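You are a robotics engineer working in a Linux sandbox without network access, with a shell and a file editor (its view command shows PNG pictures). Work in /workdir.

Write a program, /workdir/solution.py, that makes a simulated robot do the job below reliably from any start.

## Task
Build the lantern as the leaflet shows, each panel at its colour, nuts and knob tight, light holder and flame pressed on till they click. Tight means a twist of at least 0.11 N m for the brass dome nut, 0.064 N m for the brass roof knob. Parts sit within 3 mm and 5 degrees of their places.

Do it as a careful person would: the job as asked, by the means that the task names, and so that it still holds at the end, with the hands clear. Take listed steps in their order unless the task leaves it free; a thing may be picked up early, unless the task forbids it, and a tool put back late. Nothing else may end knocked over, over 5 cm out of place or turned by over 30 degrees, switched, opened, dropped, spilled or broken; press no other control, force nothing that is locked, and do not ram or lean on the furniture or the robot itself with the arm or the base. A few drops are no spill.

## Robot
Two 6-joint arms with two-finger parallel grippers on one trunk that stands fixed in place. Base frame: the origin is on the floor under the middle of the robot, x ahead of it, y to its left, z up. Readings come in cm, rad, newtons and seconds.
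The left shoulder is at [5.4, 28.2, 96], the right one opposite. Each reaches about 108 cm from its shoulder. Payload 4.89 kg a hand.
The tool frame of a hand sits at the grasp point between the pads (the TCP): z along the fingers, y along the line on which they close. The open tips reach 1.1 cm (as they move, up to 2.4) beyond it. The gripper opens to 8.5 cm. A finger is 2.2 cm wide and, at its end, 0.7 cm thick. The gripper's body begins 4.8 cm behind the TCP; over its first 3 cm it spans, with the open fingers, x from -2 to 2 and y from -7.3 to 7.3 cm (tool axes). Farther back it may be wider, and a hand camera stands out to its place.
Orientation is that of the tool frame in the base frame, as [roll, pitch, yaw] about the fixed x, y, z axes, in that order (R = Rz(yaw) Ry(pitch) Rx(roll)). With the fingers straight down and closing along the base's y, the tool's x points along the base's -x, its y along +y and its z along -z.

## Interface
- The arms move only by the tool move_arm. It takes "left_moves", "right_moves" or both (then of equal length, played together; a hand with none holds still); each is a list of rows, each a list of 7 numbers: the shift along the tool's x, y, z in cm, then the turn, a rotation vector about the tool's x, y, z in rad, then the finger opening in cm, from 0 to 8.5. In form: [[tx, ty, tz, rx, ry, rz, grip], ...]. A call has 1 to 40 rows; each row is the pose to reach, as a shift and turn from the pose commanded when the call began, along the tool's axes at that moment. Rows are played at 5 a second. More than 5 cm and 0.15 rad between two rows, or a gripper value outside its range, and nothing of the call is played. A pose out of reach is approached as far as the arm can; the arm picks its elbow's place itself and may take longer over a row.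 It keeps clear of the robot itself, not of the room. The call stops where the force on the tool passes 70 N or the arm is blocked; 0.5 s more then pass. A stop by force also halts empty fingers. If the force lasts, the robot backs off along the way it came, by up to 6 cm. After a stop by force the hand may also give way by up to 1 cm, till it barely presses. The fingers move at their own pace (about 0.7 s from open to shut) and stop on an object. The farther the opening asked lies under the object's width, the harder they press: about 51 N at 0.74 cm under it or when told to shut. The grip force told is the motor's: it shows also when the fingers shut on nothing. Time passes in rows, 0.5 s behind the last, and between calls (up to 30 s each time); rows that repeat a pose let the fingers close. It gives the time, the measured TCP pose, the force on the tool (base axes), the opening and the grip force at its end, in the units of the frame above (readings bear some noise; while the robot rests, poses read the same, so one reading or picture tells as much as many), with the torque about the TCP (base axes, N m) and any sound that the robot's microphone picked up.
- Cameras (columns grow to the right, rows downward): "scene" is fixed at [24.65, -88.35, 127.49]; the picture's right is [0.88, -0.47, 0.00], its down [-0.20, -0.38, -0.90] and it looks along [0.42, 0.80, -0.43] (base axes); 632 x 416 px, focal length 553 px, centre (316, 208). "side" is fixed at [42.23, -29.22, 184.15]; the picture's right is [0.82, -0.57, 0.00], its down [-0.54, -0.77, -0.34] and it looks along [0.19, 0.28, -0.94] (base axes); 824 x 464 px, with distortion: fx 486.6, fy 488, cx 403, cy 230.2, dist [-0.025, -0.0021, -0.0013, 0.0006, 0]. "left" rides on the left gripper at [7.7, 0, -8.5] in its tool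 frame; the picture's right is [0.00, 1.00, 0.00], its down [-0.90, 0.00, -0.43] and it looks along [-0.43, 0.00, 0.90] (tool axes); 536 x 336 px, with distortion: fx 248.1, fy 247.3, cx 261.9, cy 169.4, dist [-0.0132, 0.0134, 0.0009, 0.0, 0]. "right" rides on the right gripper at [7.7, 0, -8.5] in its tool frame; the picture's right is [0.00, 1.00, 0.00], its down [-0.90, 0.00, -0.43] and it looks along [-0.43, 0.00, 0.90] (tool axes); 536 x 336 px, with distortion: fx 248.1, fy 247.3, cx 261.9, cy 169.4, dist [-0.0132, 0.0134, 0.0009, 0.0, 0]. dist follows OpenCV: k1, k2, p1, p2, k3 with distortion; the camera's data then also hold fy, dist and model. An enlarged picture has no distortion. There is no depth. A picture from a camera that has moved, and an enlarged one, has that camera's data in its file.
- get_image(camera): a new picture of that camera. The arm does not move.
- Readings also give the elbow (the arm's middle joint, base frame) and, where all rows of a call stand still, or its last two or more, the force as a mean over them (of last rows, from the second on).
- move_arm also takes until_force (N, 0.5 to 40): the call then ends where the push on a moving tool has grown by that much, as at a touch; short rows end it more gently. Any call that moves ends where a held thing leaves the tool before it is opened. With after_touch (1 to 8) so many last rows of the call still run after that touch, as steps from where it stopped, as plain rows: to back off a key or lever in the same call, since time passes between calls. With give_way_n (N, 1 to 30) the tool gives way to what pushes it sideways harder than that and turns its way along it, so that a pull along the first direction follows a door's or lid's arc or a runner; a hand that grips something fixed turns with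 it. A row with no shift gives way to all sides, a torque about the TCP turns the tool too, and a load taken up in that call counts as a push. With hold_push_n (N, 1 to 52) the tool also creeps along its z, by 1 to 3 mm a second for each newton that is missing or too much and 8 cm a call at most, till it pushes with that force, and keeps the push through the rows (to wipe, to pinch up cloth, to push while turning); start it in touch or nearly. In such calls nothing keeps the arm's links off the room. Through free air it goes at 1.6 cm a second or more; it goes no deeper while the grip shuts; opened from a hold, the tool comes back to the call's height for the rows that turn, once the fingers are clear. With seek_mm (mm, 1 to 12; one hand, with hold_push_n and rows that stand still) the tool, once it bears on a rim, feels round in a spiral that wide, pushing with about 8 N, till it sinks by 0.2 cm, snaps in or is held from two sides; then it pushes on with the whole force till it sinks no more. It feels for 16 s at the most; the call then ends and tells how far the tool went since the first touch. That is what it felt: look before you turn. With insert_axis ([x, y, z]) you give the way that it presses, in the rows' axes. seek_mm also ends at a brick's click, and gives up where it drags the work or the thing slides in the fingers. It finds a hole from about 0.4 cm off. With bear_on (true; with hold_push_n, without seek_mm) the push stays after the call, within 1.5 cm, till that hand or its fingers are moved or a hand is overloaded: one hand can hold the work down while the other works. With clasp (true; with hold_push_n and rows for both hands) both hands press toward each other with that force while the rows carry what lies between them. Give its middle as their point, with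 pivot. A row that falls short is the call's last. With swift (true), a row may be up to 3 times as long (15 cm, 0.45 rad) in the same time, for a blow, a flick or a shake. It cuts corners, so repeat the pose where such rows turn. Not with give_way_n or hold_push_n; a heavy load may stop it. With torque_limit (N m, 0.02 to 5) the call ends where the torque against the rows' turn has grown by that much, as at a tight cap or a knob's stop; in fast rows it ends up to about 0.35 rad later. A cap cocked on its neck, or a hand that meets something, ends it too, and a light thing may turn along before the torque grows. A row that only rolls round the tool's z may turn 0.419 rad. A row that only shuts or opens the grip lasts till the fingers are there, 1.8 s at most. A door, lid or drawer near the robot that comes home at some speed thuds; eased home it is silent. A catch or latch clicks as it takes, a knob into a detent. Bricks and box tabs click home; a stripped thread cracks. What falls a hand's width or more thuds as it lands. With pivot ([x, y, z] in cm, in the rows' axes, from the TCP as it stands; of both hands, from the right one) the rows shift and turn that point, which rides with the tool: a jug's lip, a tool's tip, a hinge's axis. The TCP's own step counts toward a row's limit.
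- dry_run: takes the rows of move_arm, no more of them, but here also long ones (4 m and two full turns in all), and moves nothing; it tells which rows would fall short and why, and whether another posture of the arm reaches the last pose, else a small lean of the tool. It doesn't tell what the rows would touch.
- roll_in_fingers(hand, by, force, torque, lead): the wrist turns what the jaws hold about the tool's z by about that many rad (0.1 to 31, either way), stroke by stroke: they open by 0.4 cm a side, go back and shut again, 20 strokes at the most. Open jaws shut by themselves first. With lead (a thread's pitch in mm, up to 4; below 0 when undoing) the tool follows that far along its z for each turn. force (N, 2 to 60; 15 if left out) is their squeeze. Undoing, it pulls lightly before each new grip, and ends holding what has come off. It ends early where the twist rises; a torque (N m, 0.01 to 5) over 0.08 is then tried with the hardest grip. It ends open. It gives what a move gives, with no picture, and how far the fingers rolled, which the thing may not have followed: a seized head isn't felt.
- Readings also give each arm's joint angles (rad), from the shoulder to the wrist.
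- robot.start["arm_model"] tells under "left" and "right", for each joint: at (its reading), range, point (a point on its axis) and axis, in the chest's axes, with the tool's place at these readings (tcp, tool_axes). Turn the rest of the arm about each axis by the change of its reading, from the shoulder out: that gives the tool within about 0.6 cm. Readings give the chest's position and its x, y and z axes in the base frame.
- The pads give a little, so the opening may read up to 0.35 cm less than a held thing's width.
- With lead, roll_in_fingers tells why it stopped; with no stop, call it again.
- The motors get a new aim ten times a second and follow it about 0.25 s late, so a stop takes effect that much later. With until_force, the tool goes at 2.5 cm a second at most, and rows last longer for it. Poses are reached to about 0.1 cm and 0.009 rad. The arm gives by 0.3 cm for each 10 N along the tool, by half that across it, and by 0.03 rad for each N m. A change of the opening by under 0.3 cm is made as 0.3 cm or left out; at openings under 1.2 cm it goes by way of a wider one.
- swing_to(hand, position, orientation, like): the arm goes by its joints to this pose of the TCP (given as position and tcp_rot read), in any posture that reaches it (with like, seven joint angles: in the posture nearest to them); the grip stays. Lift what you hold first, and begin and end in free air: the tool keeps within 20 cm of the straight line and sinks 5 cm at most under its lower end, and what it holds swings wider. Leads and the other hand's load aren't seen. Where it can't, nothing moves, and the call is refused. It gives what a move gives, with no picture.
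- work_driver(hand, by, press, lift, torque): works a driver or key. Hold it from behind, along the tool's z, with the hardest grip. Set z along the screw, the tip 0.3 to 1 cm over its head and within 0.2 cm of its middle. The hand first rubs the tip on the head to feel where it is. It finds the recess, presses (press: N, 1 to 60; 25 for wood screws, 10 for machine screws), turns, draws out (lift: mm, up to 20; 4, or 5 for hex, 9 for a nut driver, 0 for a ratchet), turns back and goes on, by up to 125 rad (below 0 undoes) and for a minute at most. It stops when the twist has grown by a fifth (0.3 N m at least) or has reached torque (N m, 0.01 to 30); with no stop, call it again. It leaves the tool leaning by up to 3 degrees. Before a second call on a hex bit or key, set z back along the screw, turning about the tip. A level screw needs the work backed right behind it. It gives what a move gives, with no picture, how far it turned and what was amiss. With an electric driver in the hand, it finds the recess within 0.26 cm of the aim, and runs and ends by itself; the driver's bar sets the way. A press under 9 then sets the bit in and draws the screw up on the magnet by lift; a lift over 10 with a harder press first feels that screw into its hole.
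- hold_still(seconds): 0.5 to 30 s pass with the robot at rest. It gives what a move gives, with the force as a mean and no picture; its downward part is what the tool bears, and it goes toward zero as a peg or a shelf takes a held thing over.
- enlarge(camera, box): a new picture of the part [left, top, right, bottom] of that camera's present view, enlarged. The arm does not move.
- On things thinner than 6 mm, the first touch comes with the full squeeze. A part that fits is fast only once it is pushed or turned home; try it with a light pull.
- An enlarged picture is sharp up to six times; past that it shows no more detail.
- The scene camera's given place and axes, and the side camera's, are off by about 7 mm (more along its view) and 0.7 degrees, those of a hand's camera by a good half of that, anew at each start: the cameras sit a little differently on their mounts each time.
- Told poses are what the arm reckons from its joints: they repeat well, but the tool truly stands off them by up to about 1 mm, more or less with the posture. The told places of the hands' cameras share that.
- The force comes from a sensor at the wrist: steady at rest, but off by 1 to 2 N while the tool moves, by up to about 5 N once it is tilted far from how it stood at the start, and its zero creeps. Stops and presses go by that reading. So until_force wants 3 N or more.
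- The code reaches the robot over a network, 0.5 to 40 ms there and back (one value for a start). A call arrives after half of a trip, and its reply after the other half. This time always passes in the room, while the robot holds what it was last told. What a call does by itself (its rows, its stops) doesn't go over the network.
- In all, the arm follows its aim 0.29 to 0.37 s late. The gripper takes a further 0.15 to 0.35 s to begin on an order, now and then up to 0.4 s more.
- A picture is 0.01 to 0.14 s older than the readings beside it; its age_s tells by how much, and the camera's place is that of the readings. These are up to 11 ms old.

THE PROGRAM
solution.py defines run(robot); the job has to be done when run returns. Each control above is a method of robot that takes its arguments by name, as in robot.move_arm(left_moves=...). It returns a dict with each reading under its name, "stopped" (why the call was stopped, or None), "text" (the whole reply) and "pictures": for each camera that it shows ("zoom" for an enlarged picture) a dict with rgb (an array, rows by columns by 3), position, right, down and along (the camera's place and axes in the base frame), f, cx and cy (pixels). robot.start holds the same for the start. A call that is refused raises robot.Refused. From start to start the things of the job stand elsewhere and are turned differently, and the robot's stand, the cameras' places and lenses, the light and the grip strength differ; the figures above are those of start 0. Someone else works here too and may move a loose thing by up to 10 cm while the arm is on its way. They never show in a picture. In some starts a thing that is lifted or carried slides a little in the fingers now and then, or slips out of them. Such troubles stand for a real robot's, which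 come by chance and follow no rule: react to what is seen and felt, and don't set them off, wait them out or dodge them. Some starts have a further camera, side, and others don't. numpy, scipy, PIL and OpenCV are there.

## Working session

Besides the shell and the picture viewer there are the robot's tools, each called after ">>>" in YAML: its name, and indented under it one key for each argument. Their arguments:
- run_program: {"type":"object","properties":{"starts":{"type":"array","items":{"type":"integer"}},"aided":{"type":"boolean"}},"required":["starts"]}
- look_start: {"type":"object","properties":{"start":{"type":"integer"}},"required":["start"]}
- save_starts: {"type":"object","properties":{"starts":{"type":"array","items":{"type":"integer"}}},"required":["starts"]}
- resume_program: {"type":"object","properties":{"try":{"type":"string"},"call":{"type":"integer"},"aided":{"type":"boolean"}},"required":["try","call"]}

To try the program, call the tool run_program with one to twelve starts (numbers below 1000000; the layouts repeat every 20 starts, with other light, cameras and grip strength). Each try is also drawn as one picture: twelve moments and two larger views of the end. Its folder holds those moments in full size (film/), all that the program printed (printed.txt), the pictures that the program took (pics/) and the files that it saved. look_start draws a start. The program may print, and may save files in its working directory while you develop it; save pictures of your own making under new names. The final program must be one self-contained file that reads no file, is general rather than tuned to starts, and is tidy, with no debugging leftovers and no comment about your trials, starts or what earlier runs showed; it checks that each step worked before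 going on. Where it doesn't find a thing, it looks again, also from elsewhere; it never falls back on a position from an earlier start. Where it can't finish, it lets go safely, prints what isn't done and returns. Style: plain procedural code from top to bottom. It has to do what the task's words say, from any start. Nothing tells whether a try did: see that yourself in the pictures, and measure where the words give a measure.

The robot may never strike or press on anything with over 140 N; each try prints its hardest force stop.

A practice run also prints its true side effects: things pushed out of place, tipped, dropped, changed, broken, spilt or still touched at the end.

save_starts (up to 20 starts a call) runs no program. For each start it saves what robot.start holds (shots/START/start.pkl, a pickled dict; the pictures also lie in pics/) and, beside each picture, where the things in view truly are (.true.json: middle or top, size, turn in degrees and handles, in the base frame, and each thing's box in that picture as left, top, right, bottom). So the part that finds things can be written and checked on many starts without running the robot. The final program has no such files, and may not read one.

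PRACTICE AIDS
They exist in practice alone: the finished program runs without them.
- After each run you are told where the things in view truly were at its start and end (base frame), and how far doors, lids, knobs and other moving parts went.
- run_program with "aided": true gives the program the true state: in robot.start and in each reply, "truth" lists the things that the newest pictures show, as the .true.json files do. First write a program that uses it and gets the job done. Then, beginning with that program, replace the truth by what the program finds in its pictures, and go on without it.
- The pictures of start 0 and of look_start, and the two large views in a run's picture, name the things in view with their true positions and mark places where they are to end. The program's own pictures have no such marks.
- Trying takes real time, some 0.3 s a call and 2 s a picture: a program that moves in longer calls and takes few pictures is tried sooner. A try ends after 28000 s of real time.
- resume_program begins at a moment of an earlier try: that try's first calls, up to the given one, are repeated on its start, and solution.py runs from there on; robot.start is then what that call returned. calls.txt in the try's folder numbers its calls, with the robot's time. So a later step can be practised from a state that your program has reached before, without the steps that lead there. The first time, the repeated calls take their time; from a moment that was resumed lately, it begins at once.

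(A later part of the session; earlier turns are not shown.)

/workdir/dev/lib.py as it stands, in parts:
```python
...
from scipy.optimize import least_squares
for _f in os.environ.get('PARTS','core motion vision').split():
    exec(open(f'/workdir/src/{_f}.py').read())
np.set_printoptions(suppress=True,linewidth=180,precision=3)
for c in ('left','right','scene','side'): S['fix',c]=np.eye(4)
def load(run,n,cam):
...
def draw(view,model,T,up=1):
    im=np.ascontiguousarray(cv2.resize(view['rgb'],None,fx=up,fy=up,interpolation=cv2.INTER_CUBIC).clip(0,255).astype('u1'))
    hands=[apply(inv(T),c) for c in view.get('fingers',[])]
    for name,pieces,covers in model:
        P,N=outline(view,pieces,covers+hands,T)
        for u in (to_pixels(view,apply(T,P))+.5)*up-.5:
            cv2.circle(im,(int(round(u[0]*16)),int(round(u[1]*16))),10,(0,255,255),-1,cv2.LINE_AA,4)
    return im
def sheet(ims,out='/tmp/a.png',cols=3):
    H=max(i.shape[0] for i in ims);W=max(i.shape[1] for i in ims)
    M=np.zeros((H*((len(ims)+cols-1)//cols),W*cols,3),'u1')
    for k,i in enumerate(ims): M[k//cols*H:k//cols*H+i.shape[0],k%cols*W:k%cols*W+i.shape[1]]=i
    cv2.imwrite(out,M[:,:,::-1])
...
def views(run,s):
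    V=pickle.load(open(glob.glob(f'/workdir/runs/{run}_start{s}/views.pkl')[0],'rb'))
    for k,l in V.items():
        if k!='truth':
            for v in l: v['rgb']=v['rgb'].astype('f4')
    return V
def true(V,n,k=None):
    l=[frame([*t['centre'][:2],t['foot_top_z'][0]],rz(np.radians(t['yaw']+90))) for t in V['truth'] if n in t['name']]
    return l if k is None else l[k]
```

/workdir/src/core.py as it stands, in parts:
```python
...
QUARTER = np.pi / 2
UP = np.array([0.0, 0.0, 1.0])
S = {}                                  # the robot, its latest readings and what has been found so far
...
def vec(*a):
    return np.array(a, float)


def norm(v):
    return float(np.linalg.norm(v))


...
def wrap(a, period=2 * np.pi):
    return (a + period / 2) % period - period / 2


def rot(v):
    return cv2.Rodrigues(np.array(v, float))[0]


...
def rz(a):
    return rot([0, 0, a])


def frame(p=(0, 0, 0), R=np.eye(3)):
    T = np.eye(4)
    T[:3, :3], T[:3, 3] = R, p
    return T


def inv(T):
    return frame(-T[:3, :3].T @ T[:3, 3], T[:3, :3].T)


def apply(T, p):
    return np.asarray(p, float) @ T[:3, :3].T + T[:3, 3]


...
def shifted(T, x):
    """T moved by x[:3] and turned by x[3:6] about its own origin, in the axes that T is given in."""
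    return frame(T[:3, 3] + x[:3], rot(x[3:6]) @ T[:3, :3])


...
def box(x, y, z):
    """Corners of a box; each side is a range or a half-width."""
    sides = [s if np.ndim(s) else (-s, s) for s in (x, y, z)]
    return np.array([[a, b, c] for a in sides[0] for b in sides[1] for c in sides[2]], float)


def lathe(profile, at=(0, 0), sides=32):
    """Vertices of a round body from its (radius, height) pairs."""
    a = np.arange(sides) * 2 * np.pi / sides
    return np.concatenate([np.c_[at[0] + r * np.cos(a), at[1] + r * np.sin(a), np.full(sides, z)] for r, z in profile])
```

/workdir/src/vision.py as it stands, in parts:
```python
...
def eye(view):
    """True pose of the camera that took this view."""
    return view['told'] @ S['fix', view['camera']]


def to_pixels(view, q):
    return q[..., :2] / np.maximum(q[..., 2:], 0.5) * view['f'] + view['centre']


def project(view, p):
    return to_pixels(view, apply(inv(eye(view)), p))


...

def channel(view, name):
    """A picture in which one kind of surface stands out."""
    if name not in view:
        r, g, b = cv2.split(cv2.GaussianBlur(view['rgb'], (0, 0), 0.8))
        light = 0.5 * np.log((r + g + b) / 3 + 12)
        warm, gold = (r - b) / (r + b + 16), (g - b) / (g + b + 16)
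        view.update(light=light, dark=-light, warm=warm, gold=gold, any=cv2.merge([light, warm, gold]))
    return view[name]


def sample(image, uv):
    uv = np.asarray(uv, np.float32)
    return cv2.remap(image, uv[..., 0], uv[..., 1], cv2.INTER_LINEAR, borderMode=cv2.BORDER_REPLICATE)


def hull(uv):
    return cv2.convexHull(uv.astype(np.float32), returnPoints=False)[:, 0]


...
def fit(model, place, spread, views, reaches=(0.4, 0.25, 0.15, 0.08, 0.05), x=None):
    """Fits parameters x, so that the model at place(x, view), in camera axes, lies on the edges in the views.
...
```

View /tmp/a.png

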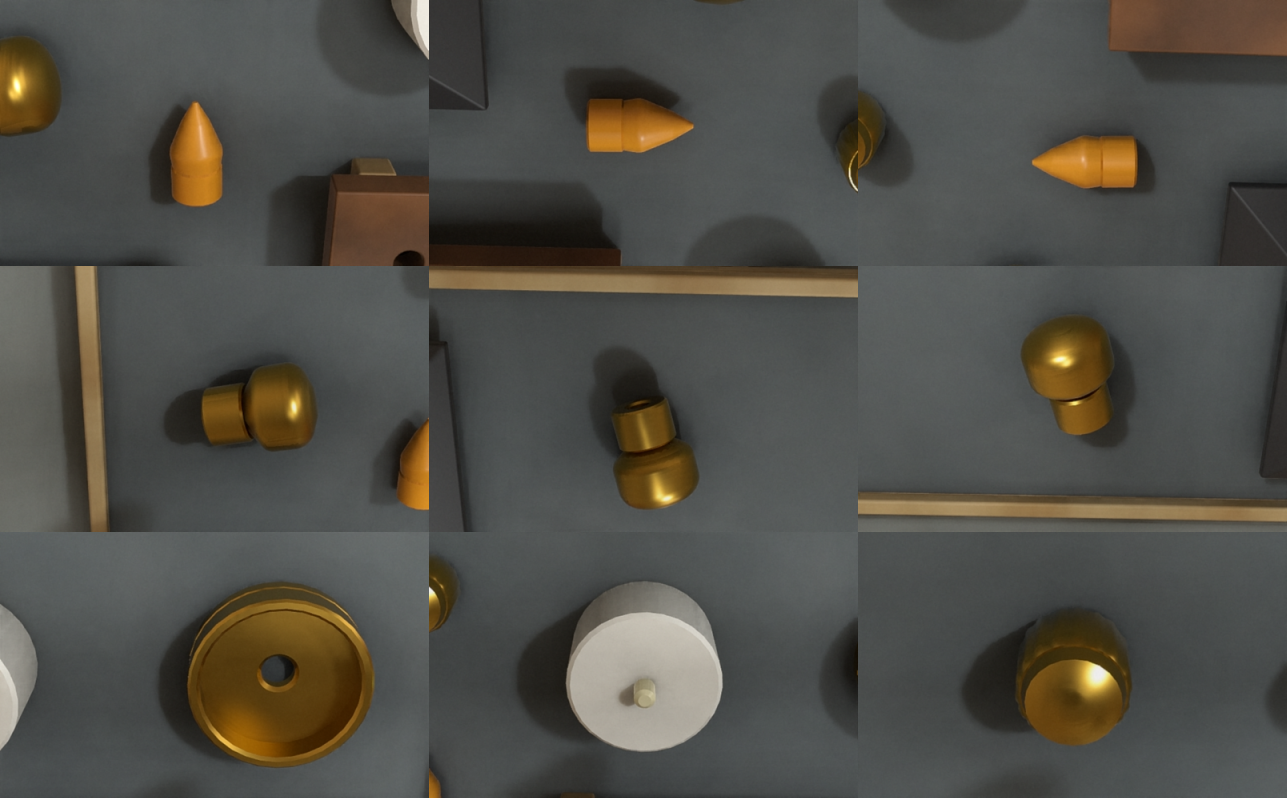

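```bash
cd /workdir && cat dev/g2.py | head -50; python3 - <<'E'
import re
t=open('/workdir/tab.txt').read().split('== ')[1:]
import numpy as np
for b in t:
    L=b.split('\n'); s=L[0].split()[1]
    P=lambda n:[np.array(eval(re.search(r'\[.*?\]',l).group())) for l in L[1:] if n in l]
    d=lambda p:round(float(np.hypot(p[0]-6,p[1]+42)))
    B=P('base')[0]
    print(s,'base',B[:2],d(B),'posts',sorted(d(p) for p in P('post')),'green',(P('green')[0]-B)[:2].round(),'roof',(P('roof')[0]-B)[:2].round(),'frame',(P('frame')[0]-B)[:2].round())
E
```

```text
exec(open('/workdir/dev/lib.py').read())
cal=pickle.load(open('/tmp/cal.pkl','rb'))
def base(g):
    a,rimz,ti,to,tl,rr,rt,sr,sz,tz,top,w,ft=g
    C=[(sx*a,sy*a) for sx in(-1,1) for sy in (-1,1)]
    rods=[lathe([(.3,1.2),(.3,15.7)],c,8) for c in C]
    tabs=[np.r_[box((ti,to),tl,(rimz,rimz)),box((to,to),tl,(tz,tz))]@rz(k*np.pi/2).T for k in range(4)]
    return [('light',[t],rods) for t in tabs]+[('warm',[box(w,w,(ft,rimz))],rods),('gold',[lathe([(sr,sz-.2),(sr,sz-.08),(sr-.08,sz)],sides=16)],[])]+[('any',[lathe([(rt,top)],c,16)],[]) for c in C]
gb=[5,2.25,6.22,7.02,2,.25,.17,.4,2.2,1.5,15.7,7.03,0]
for s in (0,1,6,11,13,17):
    V=views('006',s); B0=true(V,'base',0); vb=V['calib']+V['rod']
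    for v in vb: v['centre']=v['centre']-.5
    def place(x,v):
        return inv(v['told']@shifted(np.eye(4),x[:6]))@shifted(B0,[x[6],x[7],0,0,0,x[8]])
    sp=[.4]*3+[.01]*3+[.3,.3,.02]
    x,sh=fit(base(gb),place,sp,vb,(.3,.25,.15,.1,.06),cal[s][:9])
    g=geofit(lambda g:base(g[9:]),list(x)+gb,vb,place,np.array(sp+[.2]*13),(.15,.1,.06)); print(s,g[:9],'\n    ',g[9:]); cal[s]=g[:9]
pickle.dump(cal,open('/tmp/cal2.pkl','wb'))
sheet([draw(v,base(g[9:]),place(g,v)) for v in vb[2:8]])
0 base [ 74.2 -12.2] 74 posts [80, 85, 88, 92] green [-12.  41.] roof [  7. -36.] frame [  7. -22.]
1 base [ 86.2 -17.1] 84 posts [84, 88, 91, 95] green [-12.  39.] roof [  4. -35.] frame [  5. -20.]
2 base [ 76.2 -16.1] 75 posts [77, 82, 83, 88] green [-12.  41.] roof [  8. -35.] frame [  4. -20.]
3 base [ 70.8 -22.2] 68 posts [70, 75, 76, 81] green [-11.  41.] roof [  6. -35.] frame [  6. -20.]
4 base [ 71.9 -16.5] 71 posts [74, 79, 81, 85] green [-12.  40.] roof [  5. -34.] frame [  4. -19.]
5 base [ 75.3 -20.9] 72 posts [72, 76, 79, 83] green [-14.  38.] roof [ 12. -33.] frame [  8. -20.]
6 base [ 81.  -12.5] 81 posts [83, 87, 90, 94] green [-14.  41.] roof [  8. -33.] frame [  8. -18.]
7 base [ 79.8 -15.6] 78 posts [82, 87, 89, 93] green [-10.  40.] roof [  6. -36.] frame [  7. -21.]
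8 base [82.6 -5. ] 85 posts [86, 91, 93, 98] green [-16.  40.] roof [  3. -37.] frame [  4. -22.]
9 base [75.9 -3.2] 80 posts [87, 92, 94, 99] green [-11.  41.] roof [  3. -34.] frame [  6. -20.]
10 base [69.9 -3.2] 75 posts [84, 89, 90, 95] green [-11.  42.] roof [  4. -34.] frame [  6. -18.]
11 base [72.  -8.7] 74 posts [79, 84, 85, 90] green [-14.  42.] roof [  3. -33.] frame [  4. -18.]
12 base [ 76.8 -16.4] 75 posts [76, 82, 83, 88] green [-12.  41.] roof [  3. -34.] frame [  4. -20.]
13 base [71.8 -7.5] 74 posts [81, 87, 87, 92] green [-12.  44.] roof [  5. -36.] frame [  5. -21.]
14 base [ 80.9 -21.7] 78 posts [79, 84, 85, 90] green [-11.  44.] roof [  9. -34.] frame [  5. -19.]
15 base [75.  -6.4] 78 posts [83, 89, 90, 95] green [-12.  41.] roof [  7. -34.] frame [  8. -20.]
16 base [ 81.9 -11.3] 82 posts [84, 89, 91, 96] green [-13.  42.] roof [  5. -34.] frame [  4. -20.]
17 base [ 79.9 -21.5] 77 posts [79, 82, 86, 90] green [-11.  40.] roof [  2. -36.] frame [  6. -22.]
18 base [ 75.6 -20.5] 73 posts [72, 77, 80, 84] green [-14.  40.] roof [  6. -38.] frame [  6. -23.]
19 base [ 86.4 -13. ] 85 posts [88, 92, 95, 99] green [-14.  42.] roof [  5. -35.] frame [  5. -20.]
```

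```bash
cd /workdir && cat > src/parts.py <<'E'


# ---------------------------------------------------------------- the parts
# A model is a list of (surface, convex pieces, pieces that hide them); z runs up from the part's foot.

TABLE, TRAY = 74.0, 74.6                                    # about where things stand
BASE_FLOOR, ROD_TOP, POST_HEIGHT, PANEL_HEIGHT = 1.6, 15.7, 12.0, 11.9
CORNERS = [vec(5, 5, 0), vec(5, -5, 0), vec(-5, 5, 0), vec(-5, -5, 0)]
SIDES = {'blue': 0.0, 'pink': QUARTER, 'yellow': np.pi, 'green': -QUARTER}      # where each colour's tab faces
RODS = [lathe([(0.3, BASE_FLOOR), (0.3, ROD_TOP)], c, 8) for c in CORNERS]


def turned(piece, a):
    return piece @ rz(a).T


def standing(turns=1, span=2 * np.pi):
    return [frame(R=rz(a)) for a in np.arange(turns) * span / turns]


def lying(model, tilt=0.0, turns=16):
    """Poses of a part on its side, its head raised by tilt."""
    R = rot([0, QUARTER - tilt, 0])
    low = min((piece @ R.T)[:, 2].min() for _, pieces, _ in model for piece in pieces)
    return [T @ frame(-low * UP, R) for T in standing(turns)]


def part_models():
    tab = np.r_[box((6.22, 7.03), 2.0, (2.25, 2.25)), box((7.03, 7.03), 2.0, (1.5, 1.5))]
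    top = (POST_HEIGHT, POST_HEIGHT)
    notches = [box((0.5, 1.3), 0.3, top), box(0.3, (-1.3, -0.5), top)]
    models = {
        'base': [('wood', [box(7, 7, (0.4, 2.22))], RODS)] + [(c, [turned(tab, a)], RODS) for c, a in SIDES.items()],
        'holder': [('brass', [lathe([(2.25, 0), (2.25, 1.3), (2.17, 1.38)])], [])],
        'light': [('white', [lathe([(1.9, 0), (1.9, 2.3), (1.82, 2.38)])], [])],
        'flame': [('orange', [lathe([(0.62, 0), (0.62, 0.85), (0.65, 1.25), (0.4, 2.0), (0.05, 2.6)], sides=16)], [])],
        'post': [('wood', [box(1.1, 1.1, (0, POST_HEIGHT))], notches),
                 ('hole', [lathe([(0.32, POST_HEIGHT)], sides=16), box((0.59, 1.1), 0.21, top),
                           box(0.21, (-1.1, -0.59), top)], [box((1, 1.3), 0.4, top), box(0.4, (-1.3, -1), top)])],
        'frame': [('wood', [turned(box((3.19, 7), 7, (0, 1)), a) for a in SIDES.values()], []),
                  ('hole', [lathe([(0.35, 1)], c, 16) for c in CORNERS], [])],
        'nut': [('brass', [lathe([(0.876, 0), (0.876, 1.2), (0.75, 1.53), (0.4, 1.72), (0.05, 1.8)], sides=24)], [])],
        'roof': [('black', [np.r_[box(3.69, 3.69, (0.74, 0.98)), box(1.18, 1.18, (2.75, 2.75))],
                            box(1.18, 1.18, (2.75, 3.96))], [])],
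        'knob': [('brass', [lathe([(0.76, 0), (0.76, 1.06)], sides=24),
                            lathe([(0.7, 1.15), (1.1, 1.5), (1.1, 2.4), (0.9, 2.7), (0.55, 2.85)], sides=24)], [])]}
    models.update({colour: [(colour, [box(0.15, 4.3, (0, PANEL_HEIGHT))], [])] for colour in SIDES})
    return models


MODELS = part_models()
RESTS = {'base': standing(36), 'holder': standing(), 'light': standing(), 'post': standing(24),
         'frame': standing(12, QUARTER), 'roof': standing(9, QUARTER),
         'flame': standing() + lying(MODELS['flame']), 'nut': standing() + lying(MODELS['nut'], turns=12),
         'knob': standing() + lying(MODELS['knob'], 0.19), **{colour: standing(24, np.pi) for colour in SIDES}}
GRAIN = {'base': 0.35, 'frame': 0.25, 'roof': 0.3, 'holder': 0.2, 'light': 0.2, 'post': 0.15, 'nut': 0.12, 'knob': 0.12,
         'flame': 0.12, **dict.fromkeys(SIDES, 0.35)}      # the detail at which each part is searched for


def corners_of(kind):
    return np.concatenate([piece for _, pieces, _ in MODELS[kind] for piece in pieces])


def middle(kind, T):
    points = corners_of(kind)
    return apply(T, (points.min(0) + points.max(0)) / 2)
E
python3 - <<'E'
p='/workdir/src/vision.py'
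s=open(p).read()
a=s.index('def channel(view, name):'); b=s.index('def sample(image, uv):')
s=s[:a]+'''HUES = {'wood': (44, 14), 'orange': (66, 4), 'brass': (76, 9), 'yellow': (76, 12), 'green': (115, 28), 'pink': (-5, 18),
        'blue': (-155, 35)}                                 # middle and half-width, in degrees


def ramp(x, low, high):
    return np.clip((x - low) / (high - low), 0, 1)


def tints(view):
    """Log brightness and two log colour ratios, both zero for the grey of the table."""
    if 'tints' not in view:
        r, g, b = cv2.split(np.log(cv2.GaussianBlur(view['rgb'], (0, 0), 0.8) + 10))
        grey = S['grey', view['camera']]
        view['tints'] = (r + g + b) / 3, r - g - grey[0], g - b - grey[1]
    return view['tints']


def likeness(view, surface):
    """A picture that is high where the view shows this kind of surface."""
    light, u, v = tints(view)
    colour = np.hypot(u, v)
    if surface == 'any':
        return ramp(colour, 0.12, 0.22)
    if surface == 'hole':
        return -light
    if surface in ('white', 'black'):
        return light * (1.2 if surface == 'white' else -2.0) - 3 * np.clip(colour - 0.1, 0, 0.4)
    hue, width = HUES[surface]
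    strength = ramp(colour, 0.25, 0.5) if surface in ('brass', 'orange') else ramp(colour, 0.1, 0.22)
    return strength * ramp(np.abs(wrap(np.degrees(np.arctan2(v, u)) - hue, 360)), width + 8, width)


def channel(view, surface):
    """A picture in which the edges of this kind of surface show as steps."""
    if 'edges' not in view:
        r, g, b = cv2.split(cv2.GaussianBlur(view['rgb'], (0, 0), 0.8))
        light = 0.5 * np.log((r + g + b) / 3 + 12)
        warm, gold = (r - b) / (r + b + 16), (g - b) / (g + b + 16)
        view['edges'] = {'white': light, 'black': -light, 'hole': -light, 'wood': warm, 'brass': gold, 'orange': gold,
                         'any': cv2.merge([light, warm, gold])}
    return view['edges'].get(surface, view['edges']['any'])


'''+s[b:]
open(p,'w').write(s)
E
cat > src/detect.py <<'E'


# ---------------------------------------------------------------- finding parts in a picture

def paint(shape, polygons):
    mask = np.zeros(shape, np.uint8)
    for uv in polygons:
        cv2.fillConvexPoly(mask, np.round(uv[hull(uv)] * 8).astype(np.int32), 1, shift=3)
    return mask


def seen(view, points):
    """Pixels of these points, and which of them are in the picture and not behind a finger."""
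    if 'open' not in view:
        view['open'] = 1 - paint(view['rgb'].shape[:2], [to_pixels(view, piece) for piece in view['fingers']])
        view['open'][[0, -1]] = view['open'][:, [0, -1]] = 0
    uv = project(view, points)
    return uv, sample(view['open'], np.clip(uv, -9, 9999))


def ground(centre, half, grain, z):
    """A level grid of points; columns run along x and rows along y."""
    n = int(half / grain)
    x, y = np.meshgrid(*[c + grain * np.arange(-n, n + 1) for c in centre[:2]])
    return np.dstack([x, y, np.full_like(x, z)])


def match(view, kind, centre, half, floor):
    """Scores the part's silhouettes at all places within half of centre. Returns the best (score, pose) pairs."""
    grain, rests, lens = GRAIN[kind], RESTS[kind], eye(view)[:3, 3]
    z = floor + middle(kind, rests[-1])[2]
    rests = [frame(vec(*centre[:2], floor) - middle(kind, T) * (1, 1, 0)) @ T for T in rests]

    def flat(piece, T):
        ray = apply(T, piece) - lens
        return (lens[:2] + ray[:, :2] * (z - lens[2]) / np.minimum(ray[:, 2:], -1.0) - centre[:2]) / grain

    extent = np.concatenate([flat(corners_of(kind), T) for T in rests])
    if np.abs(extent).max() > 150:
        return []
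    low, n = np.floor(extent.min(0)) - 6, int(half / grain)
    width, height = (np.ceil(extent.max(0)) + 7 - low).astype(int)
    x, y = np.meshgrid(centre[0] + grain * (low[0] + np.arange(-n, width + n)), centre[1] + grain * (low[1] + np.arange(-n, height + n)))
    uv, valid = seen(view, np.dstack([x, y, np.full_like(x, z)]))
    valid = valid.astype(np.float32)
    maps = []
    for surface, _, _ in MODELS[kind]:
        if ('like', surface) not in view:
            view['like', surface] = likeness(view, surface).astype(np.float32)
        value = sample(view['like', surface], uv)
        if valid.sum() < 20 or np.ptp(value[valid > 0]) < 0.3:
            return []
        maps.append(cv2.merge([valid, valid * value, valid * value ** 2]))

    def moments(image, mask):
        count, total, squares = (cv2.matchTemplate(plane, mask.astype(np.float32), cv2.TM_CCORR) for plane in cv2.split(image))
        return count / max(mask.sum(), 1), total / (count + 1e-3), squares / (count + 1e-3)

    scores = []
    for T in rests:
        layers = []
        for (surface, pieces, _), image in zip(MODELS[kind], maps):
            body = paint((height, width), [flat(piece, T) - low for piece in pieces])
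            size = 5 if surface == 'hole' else 9
            ring = cv2.dilate(body, cv2.getStructuringElement(cv2.MORPH_ELLIPSE, (size, size))) - body
            (in_view, a, a2), (ring_in_view, b, b2) = moments(image, body), moments(image, ring)
            scatter = np.sqrt(np.maximum(2 * (a2 + b2) - (a + b) ** 2, 0) + 0.3 ** 2)
            layers.append((a - b) / scatter * ramp(np.minimum(in_view, ring_in_view), 0.3, 0.85))
        scores.append(np.mean(layers, 0))
    best, which = np.max(scores, 0), np.argmax(scores, 0)
    peaks = np.argwhere((best == cv2.dilate(best, np.ones((7, 7), np.uint8))) & (best > 0.3))
    return [(float(best[i, j]), frame(grain * vec(j - n, i - n, 0)) @ rests[which[i, j]]) for i, j in peaks]


def detect(view, kind, centre, radius):
    """Places within radius of centre where the view seems to show this part, the likeliest first."""
    cell = 8.0 if GRAIN[kind] < 0.2 else 12.0
    cells = ground(centre, radius + cell / 2 - 0.01, cell, TRAY)
    cells = cells[seen(view, cells)[1] > 0] if radius > cell else cells.reshape(-1, 3)
    found = []
    for c in cells:
        if np.hypot(*(c - centre)[:2]) < radius + cell:
            found += match(view, kind, c, min(cell / 2 + 0.5, radius), TABLE if kind == 'base' else TRAY + (kind == 'frame'))
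    kept = []
    for score, T in sorted(found, key=lambda f: -f[0]):
        if all(norm(middle(kind, T) - middle(kind, other)) > 10 * GRAIN[kind] for _, other in kept):
            kept.append((score, T))
    return kept
E
sed -i "s/os.environ.get('PARTS','core motion vision')/os.environ.get('PARTS','core motion vision parts detect')/; s/S\['fix',c\]=np.eye(4)/S['fix',c]=np.eye(4); S['grey',c]=(-.04,.01)/" dev/lib.py
cat > dev/d1.py <<'E'
exec(open('/workdir/dev/lib.py').read())
import time
names={'base':'base','light':'light','nut':'nut','roof':'roof','frame':'frame','post':'post',**{c:c for c in SIDES}}
for s in map(int,sys.argv[1].split(',')):
    V=views('006',s)
    for kind in sys.argv[2].split(','):
        out=[]
        t0=time.time()
        for v in (V['lsurvey'] if kind in SIDES or kind=='post' else V['survey']):
            r=detect(v,kind,vec(76,20 if v['camera']=='left' else -32,75),40)
            tr=[vec(*t['centre']) for t in V['truth'] if names.get(kind,'zz') in t['name']]
            o=[]
            for sc,T in r[:6 if kind in('nut','post') else 3]:
                m=middle(kind,T); d=min([norm((m-p)[:2]) for p in tr]+[99])
                o.append('%.2f'%sc+('*' if d<1.5 else '(%.0f,%.0f)'%tuple(m[:2]))+('L' if T[2,2]<.5 else ''))
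            out.append(' '.join(o))
        print(s,kind,'%.1fs'%(time.time()-t0),' | '.join(out))
E
python3 dev/d1.py 0,13 base,holder,light,flame,nut,knob,roof,frame,post,green,pink,yellow,blue
```

```text
0 base 19.0s 0.76* | 0.72* |  | 0.73*
0 holder 0.1s 0.82(70,-30) 0.48(100,-18) 0.39(68,-12) | 0.82(70,-30) 0.35(69,-12) 0.34(73,-48) | 0.85(70,-30) 0.41(100,-16) 0.34(72,-50) | 0.89(70,-30) 0.44(100,-18) 0.36(72,-49)
0 light 0.4s 0.85* 0.74(98,-30) 0.65(81,-33) | 0.83* 0.73(98,-28) 0.64(81,-35) | 0.78* 0.62(82,-35) 0.57(100,-21) | 0.87* 0.74(97,-29) 0.57(82,-34)
0 flame 1.7s 0.85(63,-33) 0.83(63,-38) 0.81(68,-43) | 0.85(68,-43) 0.85(63,-34) 0.81(63,-39) | 0.77(74,-44) 0.73(68,-43) 0.69(100,-16) | 0.77(74,-44)L 0.71(68,-43) 0.68(73,-49)L
0 nut 1.1s 0.82(72,-49) 0.76* 0.72(99,-18)L 0.70*L 0.70*L 0.69* | 0.76* 0.73(72,-49)L 0.72* 0.71* 0.66* 0.61(68,-11)L | 0.83* 0.74(72,-48) 0.59(100,-16)L 0.53(74,-44) 0.48* 0.47(69,-29)L | 0.78(72,-48)L 0.75* 0.69(99,-17) 0.55* 0.54(110,-28)L 0.53(74,-44)L
0 knob 1.8s 0.77(99,-18)L 0.71(72,-49)L 0.57(68,-12)L | 0.73(72,-49)L 0.69(68,-12)L 0.54(63,-39) | 0.76(72,-49)L 0.66(68,-44) 0.59(99,-16) | 0.76(99,-17)L 0.76(72,-49)L 0.53(68,-43)
0 roof 3.2s 0.72* 0.67(98,-30) 0.62(83,-35) | 0.74* 0.70(82,-34) 0.61(99,-28) | 0.78* 0.68(82,-34) 0.46(76,-74) | 0.76* 0.73(82,-34) 0.69(98,-29)
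0 frame 14.7s 0.64* 0.40(74,-13) | 0.63* 0.41(74,-14) 0.31(81,-32) | 0.64* | 0.70* 0.39(75,-12)
0 post 25.8s 0.55* 0.55* 0.53* 0.50* 0.42(76,12) 0.41(67,11) | 0.65* 0.59* 0.55* 0.52* 0.45(68,-9) 0.39(77,-10)
0 green 2.2s 0.79* | 0.56(62,27) 0.31(95,-20)
0 pink 2.6s 0.73(70,29) | 0.68(70,28)
0 yellow 3.6s 0.84* 0.41(76,26) 0.33(66,-10) | 0.88* 0.57(63,28) 0.35(68,-10)
0 blue 2.1s 0.63* | 0.68*
13 base 17.7s 0.76* | 0.79* |  | 0.66*
13 holder 0.1s 0.85(65,-25) 0.52(97,-11) 0.34(66,-7) | 0.79(65,-25) 0.32(66,-6) 0.32(67,-38) | 0.80(65,-25) 0.43(97,-8) 0.36(68,-38) | 0.36(68,-38)
13 light 0.3s 0.85* 0.70(98,-22) 0.59(76,-28) | 0.82* 0.62(76,-30) 0.53(100,-26) | 0.75* 0.65(98,-20) 0.59(99,-12) | 0.81* 0.72(65,-25) 0.69(98,-21)
13 flame 1.5s 0.81(54,-19) 0.79(58,-29) 0.77(58,-34) | 0.79(58,-39) 0.75(58,-29) 0.74(68,-39)L | 0.70(68,-39)L 0.65(97,-7) 0.63(98,-6)L | 0.65(69,-38) 0.57(67,-39)L 0.45(98,-21)
13 nut 1.1s 0.69(68,-39)L 0.66(97,-10)L 0.66* 0.66(96,-11)L 0.64*L 0.64* | 0.76(68,-39)L 0.74* 0.72* 0.70* 0.60*L 0.54(66,-5) | 0.75(68,-39)L 0.69(97,-7)L 0.59(96,-9)L 0.48(66,-24) 0.41(64,-24)L 0.41(64,-26)L | 0.72(68,-39) 0.38(65,-7) 0.35(111,-17)L
13 knob 1.6s 0.80(96,-11) 0.68(68,-38)L 0.50(66,-7)L | 0.69(68,-39) 0.62(66,-6)L 0.52(58,-34) | 0.76(68,-39)L 0.72(96,-8)L 0.49(66,-24)L | 0.77(68,-38)L
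13 roof 3.3s 0.78* 0.72(77,-29) 0.70(98,-22) | 0.77* 0.64(78,-28) 0.55(71,-70) | 0.78* 0.66(78,-28) 0.59(72,-71) | 0.75* 0.73(78,-29) 0.70(98,-21)
13 frame 14.3s 0.70* 0.45(72,-8) | 0.61* 0.46(72,-8) | 0.65* | 0.62* 0.45(72,-8)
13 post 28.8s 0.65* 0.63* 0.62* 0.52* 0.37(72,-6) 0.35(53,16) | 0.66* 0.58* 0.44(65,-5) 0.38(67,32) 0.38(79,-16) 0.36(69,-6)
13 green 2.5s 0.66(60,38) 0.35(58,32) | 
13 pink 3.5s 0.88* 0.38(64,30) 0.34(70,2) | 0.38* 0.38(66,38) 0.34(71,2)
13 yellow 4.2s 0.83* 0.49(58,33) 0.42(54,34) | 0.76* 0.34(65,-3) 0.33(91,-9)
13 blue 3.1s 0.61* | 0.79*
```

```bash
cd /workdir && python3 - <<'E'
p='/workdir/src/vision.py'
s=open(p).read()
a=s.index('def likeness(view, surface):'); b=s.index('def channel(view, surface):')
s=s[:a]+'''def likeness(view, surface):
    """Two pictures: one in which this kind of surface is higher than its surroundings, and where the colour suits it."""
    if surface not in view:
        light, u, v = tints(view)
        colour = np.hypot(u, v)
        if surface == 'hole':
            view[surface] = -light, np.ones_like(light)
        elif surface in ('white', 'black'):
            view[surface] = light * (1.2 if surface == 'white' else -2.0), ramp(colour, 0.3, 0.15)
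        else:
            hue, width, faint = HUES[surface]
            off = np.abs(wrap(np.degrees(np.arctan2(v, u)) - hue, 360))
            view[surface] = [ramp(colour, faint, 2 * faint) * ramp(off, width + min(width, 8), width)] * 2
    return view[surface]


'''+s[b:]
a=s.index('HUES ='); b=s.index('def ramp')
s=s[:a]+'''HUES = {'wood': (44, 14, 0.11), 'orange': (64, 4, 0.25), 'brass': (77, 8, 0.22), 'yellow': (76, 12, 0.15),
        'green': (115, 28, 0.1), 'pink': (-5, 18, 0.1), 'blue': (-155, 35, 0.08)}     # hue, its spread, least strength


'''+s[b:]
open(p,'w').write(s)
p='/workdir/src/detect.py'
s=open(p).read()
a=s.index('    maps = []'); b=s.index('    best, which')
s=s[:a]+'''    maps = []
    for surface, _, _ in MODELS[kind]:
        value, suits = (sample(image, uv) for image in likeness(view, surface))
        maps.append([valid, valid * value, valid * value ** 2, valid * suits])

    def means(planes, mask):
        count, *sums = (cv2.matchTemplate(plane, mask.astype(np.float32), cv2.TM_CCORR) for plane in planes)
        return count / max(mask.sum(), 1), *(total / (count + 1e-3) for total in sums)

    def score(layer, T):
        surface, pieces, _ = MODELS[kind][layer]
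        body = paint((height, width), [flat(piece, T) - low for piece in pieces])
        ring = cv2.dilate(body, cv2.getStructuringElement(cv2.MORPH_ELLIPSE, (5, 5) if surface == 'hole' else (9, 9))) - body
        (in_view, a, a2, suits), (ring_in_view, b, b2) = means(maps[layer], body), means(maps[layer][:3], ring)
        scatter = np.sqrt(np.maximum(2 * (a2 + b2) - (a + b) ** 2, 0) + 0.3 ** 2)
        return (a - b) / scatter * ramp(suits, 0.1, 0.7) * ramp(np.minimum(in_view, ring_in_view), 0.3, 0.85)

    if max(score(0, T).max() for T in rests[::len(rests) // 3 + 2]) < 0.25:
        return []
    scores = [np.mean([score(layer, T) for layer in range(len(maps))], 0) for T in rests]
'''+s[b:]
open(p,'w').write(s)
E
python3 dev/d1.py 0,1,6,11,13,17 flame,nut,knob,roof,light | cut -c1-330
```

```text
0 flame 1.1s 0.72(73,-49)L 0.70(70,-29) 0.65(101,-18)L | 0.78(74,-44) 0.70(63,-34) 0.67(72,-50) | 0.76(74,-44) 0.70(100,-16) 0.67(101,-15)L | 0.76(74,-44)L 0.64(101,-17)L 0.60(72,-49)L
0 nut 1.0s 0.81(72,-49) 0.76(99,-18)L 0.67* 0.58(68,-11)L 0.54(68,-13)L 0.54*L | 0.74(72,-49)L 0.66* 0.61(68,-11)L 0.57* 0.57(68,-12)L 0.56* | 0.85* 0.76(72,-48) 0.49(98,-16)L 0.48(69,-29)L 0.48(71,-29)L 0.47(71,-30)L | 0.78(72,-49) 0.71(99,-17) 0.63* 0.48* 0.46(69,-30)L 0.46(69,-29)L
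0 knob 1.2s 0.72(99,-18)L 0.52(68,-12)L 0.50(72,-49)L | 0.62(72,-49) 0.61(68,-12)L 0.50(71,-30)L | 0.68(72,-49) 0.58(68,-44) 0.51(69,-30)L | 0.73(72,-48) 0.69(99,-17)L 0.50(70,-31)L
0 roof 3.0s 0.72* 0.48(96,-9) 0.48(63,-48) | 0.77* 0.49(112,-38) 0.45(113,-26) | 0.81* 0.39(96,-10) 0.35(82,-34) | 0.79* 0.46(109,-42) 0.45(117,-16)
0 light 0.3s 0.85* 0.55(100,-24) 0.53(96,-34) | 0.84* 0.57(100,-22) 0.55(98,-23) | 0.80* 0.56(100,-12) 0.55(100,-21) | 0.87* 0.57(82,-34) 0.52(99,-23)
1 flame 1.2s 0.81(73,-32) 0.79(71,-43) 0.72(72,-47) | 0.83(71,-43) 0.77(75,-48) 0.76(72,-47) | 0.74(75,-48) 0.59(73,-31) 0.56(73,-36) | 0.69(73,-37) 0.67(76,-48)L 0.66(111,-14)L
1 nut 1.0s 0.74(81,-62) 0.60(80,-15)L 0.58(80,-18)L 0.56(81,-34)L 0.50(109,-15)L 0.46(79,-32)L | 0.63(80,-15)L 0.60(80,-17)L 0.58(81,-34)L 0.50(80,-32) 0.33*L 0.32*L | 0.87* 0.82* 0.78(81,-62) 0.72*L 0.65*L 0.55(81,-33)L | 0.73(81,-61)L 0.55* 0.54*L 0.54* 0.54* 0.54(109,-14)L
1 knob 1.3s 0.61(80,-34)L 0.57(80,-16)L 0.51(81,-62)L | 0.70(80,-16)L 0.53(80,-34)L 0.48(79,-32)L | 0.56(81,-61) 0.52(81,-34)L 0.51(79,-33)L | 0.59(81,-62)L 0.54(80,-34)L 0.50(80,-32)L
1 roof 2.8s 0.60* 0.48(104,-6) 0.41(72,-53) | 0.71* 0.51(112,-35) 0.43(78,4) | 0.75* 0.41(94,-54) 0.38(74,-32) | 0.70* 0.43(72,-44) 0.43(118,-38)
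1 light 0.3s 0.82* 0.56(111,-22) 0.49(112,-33) | 0.79* 0.60(105,-21) 0.58(114,-30) | 0.84* 0.44(97,-11) 0.43(92,-38) | 0.86* 0.54(111,-20) 0.52(108,-21)
6 flame 1.1s 0.80(74,-43)L 0.62(110,-22)L 0.54(107,-22)L | 0.77(75,-43)L 0.66(71,-47)L 0.63(110,-20)L | 0.79(74,-42)L 0.61(71,-48)L 0.46(75,-28)L | 0.80(74,-42)L 0.64(109,-21)L 0.56(116,-13)L
6 nut 1.0s 0.77* 0.70(107,-22)L 0.69(71,-48)L 0.67*L 0.63*L 0.55(74,-12)L | 0.78*L 0.77(71,-48)L 0.71* 0.71(107,-21)L 0.62*L 0.58(76,-30)L | 0.85* 0.83* 0.83* 0.79* 0.76(70,-47) 0.54(76,-30) | 0.81* 0.79* 0.78* 0.73(70,-48) 0.65(107,-21)L 0.65*
6 knob 1.3s 0.77(71,-47)L 0.65(108,-22)L 0.53(75,-31)L | 0.73(71,-47) 0.60(108,-20)L 0.57(75,-31)L | 0.77(71,-47)L 0.53(75,-30)L 0.49(74,-30)L | 0.72(71,-47)L 0.67(107,-21)L 0.51(75,-30)L
6 roof 2.9s 0.56(103,-2) 0.51(75,-29) 0.50(101,-12) | 0.54* 0.48(74,-30) 0.47(112,-42) | 0.59* 0.42(114,-40) 0.38(68,-51) | 0.76* 0.44(68,-29) 0.42(68,-49)
6 light 0.3s 0.79* 0.57(110,-28) 0.49(104,-27) | 0.74* 0.58(111,-26) 0.56(114,-37) | 0.77* 0.48(111,-36) 0.45(115,-35) | 0.87* 0.55(110,-27) 0.48(105,-27)
11 flame 1.0s 0.78(57,-44)L 0.64(97,-20)L 0.63(96,-20) | 0.75(57,-44) 0.40(66,-21)L 0.36(66,-46)L | 0.65(96,-16)L | 0.79(119,-39) 0.64(96,-19) 0.36(67,-46)
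11 nut 1.0s 0.79(66,-46)L 0.70(95,-20)L 0.69* 0.68* 0.66(97,-20)L 0.62*L | 0.84* 0.81* 0.80* 0.72*L 0.70(66,-45)L 0.60(66,-9)L | 0.74(66,-45)L 0.62(96,-16)L 0.61(95,-18)L 0.47(66,-22) 0.46(66,-24)L | 0.73(66,-45)L 0.71(94,-19) 0.65(96,-19)L 0.35(120,-39) 0.32(66,-8) 0.30(108,-16)
11 knob 1.2s 0.76(96,-20)L 0.76(66,-46)L 0.50(65,-24)L | 0.72(66,-46)L 0.64(66,-8)L 0.52(64,-22)L | 0.81(66,-46)L 0.59(95,-17)L 0.50(66,-22)L | 0.79(66,-46)L 0.75(95,-19)L 0.43(66,-44)
11 roof 2.6s 0.67* 0.52(110,-35) 0.50(114,-22) | 0.79* 0.48(112,-27) 0.46(58,-44) | 0.76* 0.44(90,-10) 0.38(77,-26) | 0.62* 0.52(108,-32) 0.48(77,-27)
11 light 0.3s 0.85* 0.54(96,-26) 0.46(77,-27) | 0.81* 0.58(98,-24) 0.52(66,-70) | 0.61* 0.52(97,-23) 0.51(66,-70) | 0.70* 0.65(65,-23) 0.52(76,-27)
13 flame 0.8s 0.64(98,-11)L 0.49(96,-11)L | 0.72(69,-38) 0.66(57,-50) | 0.50(97,-7)L 0.31(69,-38) | 
13 nut 0.9s 0.70(96,-11)L 0.70(68,-39)L 0.65(98,-10)L 0.51* 0.48(66,-26)L 0.48*L | 0.76(68,-39) 0.70* 0.65* 0.64* 0.51(66,-5) 0.50(66,-7) | 0.74(68,-39)L 0.64(97,-7)L 0.62(96,-9)L 0.48(66,-25)L 0.41(64,-24)L 0.40(65,-26)L | 0.72(68,-39)
13 knob 1.1s 0.79(96,-11) 0.53(68,-38)L 0.50(66,-25)L | 0.53(68,-39) 0.51(66,-6)L 0.51(65,-24)L | 0.76(68,-39)L 0.69(96,-8)L 0.49(66,-24)L | 0.75(68,-38)L
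13 roof 2.6s 0.79* 0.58(114,-22) 0.56(115,-9) | 0.80* 0.53(71,-70) 0.48(59,-46) | 0.79* 0.41(98,-6) 0.40(97,-20) | 0.78* 0.58(112,-18) 0.48(90,-2)
13 light 0.2s 0.85* 0.51(99,-16) 0.47(94,-17) | 0.82* 0.53(100,-26) 0.52(65,-70) | 0.75* 0.57(99,-12) 0.51(65,-70) | 0.81(65,-25) 0.81* 0.51(77,-29)
17 flame 1.0s 0.75(66,-35) 0.71(65,-60)L 0.69(66,-43) | 0.82(66,-43) 0.81(70,-53) 0.77(67,-47) | 0.77(65,-60)L 0.42(70,-53) | 0.84(65,-60)L 0.68(71,-62)L 0.64(106,-30)L
17 nut 1.0s 0.77(72,-62)L 0.71(104,-31)L 0.58(73,-23)L 0.58(73,-20)L 0.56(75,-40)L 0.48(76,-39)L | 0.72(104,-29)L 0.71(72,-61)L 0.62(74,-20)L 0.60(73,-22)L 0.52(75,-40)L 0.48(75,-38)L | 0.87* 0.83* 0.78*L 0.69(72,-61) 0.53* 0.44(74,-38)L | 0.78(72,-61)L 0.77* 0.74(103,-30)L 0.62*L 0.59(105,-30)L 0.58*
17 knob 1.3s 0.72(104,-31)L 0.62(72,-62)L 0.59(75,-40)L | 0.67(105,-29)L 0.66(72,-62)L 0.57(73,-21)L | 0.71(72,-61) 0.50(67,-47) 0.49(74,-38)L | 0.75(104,-30)L 0.71(72,-61)L 0.50(75,-40)L
17 roof 3.3s 0.68* 0.57(103,-11) 0.48(99,-21) | 0.50(112,-52) 0.46(73,-39) 0.46(73,2) | 0.70* 0.44(116,-50) 0.43(68,-38) | 0.77* 0.48(100,-21) 0.45(74,2)
17 light 0.3s 0.78* 0.55(106,-37) 0.42(107,-6) | 0.78* 0.55(106,-35) 0.50(106,-47) | 0.84* 0.55(106,-35) 0.51(106,-46) | 0.86* 0.51(106,-37) 0.46(101,-36)
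```

```bash
cd /workdir && python3 - <<'E'
p='/workdir/src/vision.py'
s=open(p).read()
s=s.replace("""'orange': (64, 4, 0.25), 'brass': (77, 8, 0.22)""","""'orange': (64, 5, 0.22), 'brass': (75, 11, 0.22)""")
s=s.replace("""            view[surface] = [ramp(colour, faint, 2 * faint) * ramp(off, width + min(width, 8), width)] * 2
""","""            bright = ramp(light + (2 * u + v) / 3, -0.1, 0.2) if surface == 'orange' else 1.0
            view[surface] = [ramp(colour, faint, 2 * faint) * ramp(off, width + min(width, 7), width) * bright] * 2
""")
s=s.replace("""    \"\"\"Log brightness and two log colour ratios, both zero for the grey of the table.\"\"\"
    if 'tints' not in view:
        r, g, b = cv2.split(np.log(cv2.GaussianBlur(view['rgb'], (0, 0), 0.8) + 10))
        grey = S['grey', view['camera']]
        view['tints'] = (r + g + b) / 3, r - g - grey[0], g - b - grey[1]
    return view['tints']
""","""    \"\"\"Log brightness and two log colour ratios of each pixel.\"\"\"
    r, g, b = cv2.split(np.log(cv2.GaussianBlur(view['rgb'], (0, 0), 0.8) + 10))
    return cv2.merge([(r + g + b) / 3, r - g, g - b])
""")
s=s.replace("light, u, v = tints(view)","light, u, v = cv2.split(tints(view) - S['grey', view['camera']])")
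open(p,'w').write(s)
p='/workdir/src/detect.py'
s=open(p).read()
s=s.replace("def match(view,",'''def table_grey(views):
    """The tints of the bare table, which is the lighter of the common greys in front of the robot."""
    values = []
    for view in views:
        uv, valid = seen(view, ground((72, view['told'][1, 3]), 16, 0.5, TABLE))
        values.append(sample(tints(view), uv)[valid > 0])
    values = np.concatenate(values)
    tint = np.zeros(2)
    for spread in (0.2, 0.1, 0.06):
        greys = values[np.linalg.norm(values[:, 1:] - tint, axis=1) < spread]
        tint = np.median(greys[:, 1:], 0)
    return np.float32([np.percentile(greys[:, 0], 75), *tint])


def match(view,''')
open(p,'w').write(s)
p='/workdir/dev/lib.py'
s=open(p).read()
s=s.replace("=(-.04,.01)","=np.float32([4.9,-.04,.01])").replace("    return V\n","    if 'survey' in V: S['grey','right']=table_grey(V['survey']); S['grey','left']=table_grey(V['lsurvey'])\n    return V\n")
open(p,'w').write(s)
p='/workdir/dev/d1.py'
s=open(p).read()
s=s.replace("            tr=[","            b=true(V,'base',0)[:3,3]; r=[x for x in r if x[1][0,3]-b[0]<13 or abs(x[1][1,3]-b[1])>24]\n            tr=[").replace("    for kind in","    print(S['grey','right'],S['grey','left'])\n    for kind in")
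open(p,'w').write(s)
E
python3 dev/d1.py 0,1,6,11,13,17 flame,knob,post | cut -c1-250
```

```text
[ 4.893 -0.022  0.03 ] [ 4.74  -0.031  0.031]
0 flame 0.9s 0.66(74,-44)L | 0.79(74,-44) | 0.78(74,-44)L | 0.79(74,-44)L
0 knob 1.3s 0.77(72,-49)L 0.59(68,-12)L 0.51(71,-30)L | 0.78(72,-49)L 0.71(68,-12)L 0.49(69,-29)L | 0.81(72,-49)L 0.57(68,-44) 0.51(71,-29)L | 0.80(72,-49)L 0.48(70,-29)L 0.48(69,-31)L
0 post 4.7s 0.55* 0.55* 0.54* 0.51* 0.42(76,12) 0.41(67,11) | 0.66* 0.59* 0.55* 0.53* 0.46(68,-9) 0.39(77,-10)
[5.    0.014 0.054] [4.887 0.009 0.065]
1 flame 0.7s 0.47(76,-49)L | 0.77(76,-48) | 0.59(75,-48) | 0.54(76,-48)L
1 knob 1.3s 0.79(81,-62)L 0.65(80,-16)L 0.64(80,-17)L | 0.70(80,-16)L 0.53(80,-34)L 0.50(79,-32)L | 0.82(81,-61) 0.63(72,-47) 0.52(81,-33)L | 0.79(81,-61)L 0.52(81,-34)L 0.51(80,-16)L
1 post 9.1s 0.55* 0.53* 0.47* 0.41(82,11) 0.40(87,10) 0.37(81,-14) | 0.65* 0.63* 0.62* 0.61* 0.44(84,-13) 0.39(82,12)
[ 4.909 -0.029  0.015] [ 5.127 -0.024  0.022]
6 flame 0.7s 0.72(75,-43)L | 0.70(75,-42)L | 0.75(74,-42)L | 0.76(75,-43)L
6 knob 1.2s 0.85(71,-47)L 0.60(74,-12)L 0.53(75,-31)L | 0.82(71,-48)L 0.64(74,-12)L 0.54(75,-31)L | 0.85(71,-47)L 0.51(76,-30)L 0.48(68,-44) | 0.83(71,-47)L 0.50(75,-31)L 0.48(74,-28)L
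6 post 5.6s 0.54* 0.52* 0.51* 0.49* 0.43(76,19) 0.42(72,19) | 0.60* 0.54* 0.54* 0.52* 0.37(75,-9) 0.33(82,-8)
[ 4.879 -0.036  0.026] [ 4.978 -0.067  0.006]
11 flame 0.8s 0.80(57,-44)L 0.39(66,-46) | 0.76(57,-45)L |  | 
11 knob 1.1s 0.83(66,-46)L 0.50(66,-9)L 0.50(65,-24)L | 0.80(66,-46)L 0.64(66,-8)L 0.51(65,-22)L | 0.86(66,-46)L 0.50(66,-22)L 0.45(65,-24)L | 0.84(66,-46)L 0.59(119,-39)L 0.41(66,-44)
11 post 4.4s 0.56* 0.52* 0.51* 0.49* 0.36(49,-5) 0.36(66,-6) | 0.62* 0.57* 0.38(65,32) 0.36(74,-6) 0.36(69,-7)
[ 4.922 -0.062 -0.012] [ 4.918 -0.063 -0.016]
13 flame 0.7s 0.40(53,-18) 0.33(66,-26)L 0.32(66,-24)L | 0.67(57,-50) |  | 
13 knob 1.0s 0.69(68,-38)L 0.49(66,-25)L 0.48(65,-24)L | 0.71(68,-39) 0.59(66,-6)L 0.51(65,-26)L | 0.80(68,-39)L 0.49(66,-24)L 0.48(66,-25) | 0.81(68,-38)L
13 post 4.6s 0.65* 0.64* 0.61* 0.52* 0.37(48,-6) 0.37(72,-6) | 0.65* 0.58* 0.42(65,-5) 0.35(74,-6) 0.35(69,-6) 0.34(79,-16)
[ 5.027 -0.029  0.014] [ 4.808 -0.042  0.028]
17 flame 0.7s 0.62(65,-60)L | 0.69(65,-60)L 0.34(66,-35) | 0.68(65,-60)L | 0.74(65,-60)L
17 knob 1.3s 0.79(72,-62)L 0.61(73,-21)L 0.57(71,-60) | 0.78(72,-62)L 0.62(73,-22)L 0.53(75,-40)L | 0.78(72,-61)L 0.60(66,-36) 0.57(67,-47) | 0.81(72,-62)L 0.61(72,-60) 0.55(66,-35)
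17 post 9.7s 0.55(72,0) 0.51(72,8) 0.42(78,-17) 0.41* 0.40* 0.36(73,-16) | 0.54(72,8) 0.51(72,1) 0.45* 0.43* 0.35* 0.33*
```

```bash
cd /workdir && python3 - <<'E'
p='/workdir/src/detect.py'
s=open(p).read()
a=s.index('def match(view,'); b=s.index('    def flat(')
s=s[:a]+'''def match(view, kind, rests, half):
    """Scores the part's silhouette in each of these poses, shifted by up to half. Returns the best (score, pose) pairs."""
    grain, lens, centre = GRAIN[kind], eye(view)[:3, 3], middle(kind, rests[-1])
    z = centre[2]

'''+s[b:]
a=s.index('def detect(view')
s=s[:a]+'''def rests_at(kind, p):
    """The ways in which a part can rest with its middle over p."""
    return [frame(p - middle(kind, T) * (1, 1, 0)) @ T for T in RESTS[kind]]


def detect(view, kind, centre, radius):
    """Places within radius of centre where the view seems to show this part, the likeliest first."""
    cell = 8.0 if GRAIN[kind] < 0.2 else 12.0
    cells = ground(centre, radius + cell / 2, cell, {'base': TABLE, 'frame': TRAY + 1}.get(kind, TRAY))
    found = [f for c in cells[seen(view, cells)[1] > 0] for f in match(view, kind, rests_at(kind, c), cell / 2 + 0.5)]
    kept = []
    for score, T in sorted(found, key=lambda f: -f[0]):
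        if all(norm(middle(kind, T) - middle(kind, other)) > 10 * GRAIN[kind] for _, other in kept):
            kept.append((score, T))
    return kept


def measure(kind, guess, views, spread, reaches=(0.4, 0.25, 0.15, 0.08, 0.05)):
    """Refines a part's pose; spread gives the expected shifts and turns about its middle. Returns (share, pose)."""
    pivot = frame(middle(kind, guess))
    rest = inv(pivot) @ guess
    x, share = fit(MODELS[kind], lambda x, view: inv(eye(view)) @ shifted(pivot, x) @ rest, spread, views, reaches)
    return share, shifted(pivot, x) @ rest


def room(view, centre, half, own=None):
    """A function that gives, for points near centre, the distance to anything in the view that is not bare top."""
    grain = half / 80
    grid = ground(centre, half, grain, centre[2])
    uv, valid = seen(view, grid)
    light, u, v = cv2.split(sample(tints(view) - S['grey', view['camera']], uv))
    taken = (np.hypot(u, v) > 0.17) | (light > 0.3) | (valid == 0)
    if own is not None:
        mine = paint(view['open'].shape, [project(view, apply(own[1], piece)) for piece in pieces_of(own[0])])
        taken &= cv2.dilate(sample(mine, uv), np.ones((5, 5), np.uint8)) == 0
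    taken = cv2.morphologyEx(taken.astype(np.uint8), cv2.MORPH_OPEN, np.ones((2, 2), np.uint8))
    if 'roof' in S['loose'] and not (own and own[0] == 'roof'):
        taken |= paint(taken.shape, [(apply(S['loose']['roof'], corners_of('roof')) - grid[0, 0])[:, :2] / grain])
    distance = cv2.distanceTransform(1 - taken, cv2.DIST_L2, 5) - cv2.distanceTransform(taken, cv2.DIST_L2, 5)
    return lambda points: grain * sample(distance, (points[None, :, :2] - grid[0, 0, :2]) / grain)[0]
'''
open(p,'w').write(s)
p='/workdir/src/parts.py'
s=open(p).read()
s=s.replace('''def corners_of(kind):
    return np.concatenate([piece for _, pieces, _ in MODELS[kind] for piece in pieces])
''','''def pieces_of(kind):
    return [piece for _, pieces, _ in MODELS[kind] for piece in pieces]


def corners_of(kind):
    return np.concatenate(pieces_of(kind))
''')
open(p,'w').write(s)
E
cat > /tmp/s.py <<'E'
exec(open('/workdir/dev/lib.py').read())
V=views('006',17)
print([(t['name'][:8],t['centre']) for t in V['truth'] if 'post' in t['name']])
ims=[]
for v in V['lsurvey']:
    im=v['rgb'].astype('u1')
    for T in true(V,'post'): im=draw(dict(v,rgb=im.astype('f4')),MODELS['post'],inv(eye(v))@T)
    ims.append(im)
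V=views('006',13)
ims+=[V['rod'][0]['rgb'].astype('u1'),V['rod'][1]['rgb'].astype('u1'),V['calib'][1]['rgb'].astype('u1'),V['lcalib'][1]['rgb'].astype('u1')]
sheet(ims)
E
python3 /tmp/s.py
```

```text
[('grooved ', [71.0, 8.8, 80.6]), ('grooved ', [71.3, 1.8, 80.6]), ('grooved ', [80.0, 9.2, 80.6]), ('grooved ', [80.3, 2.2, 80.6])]
```

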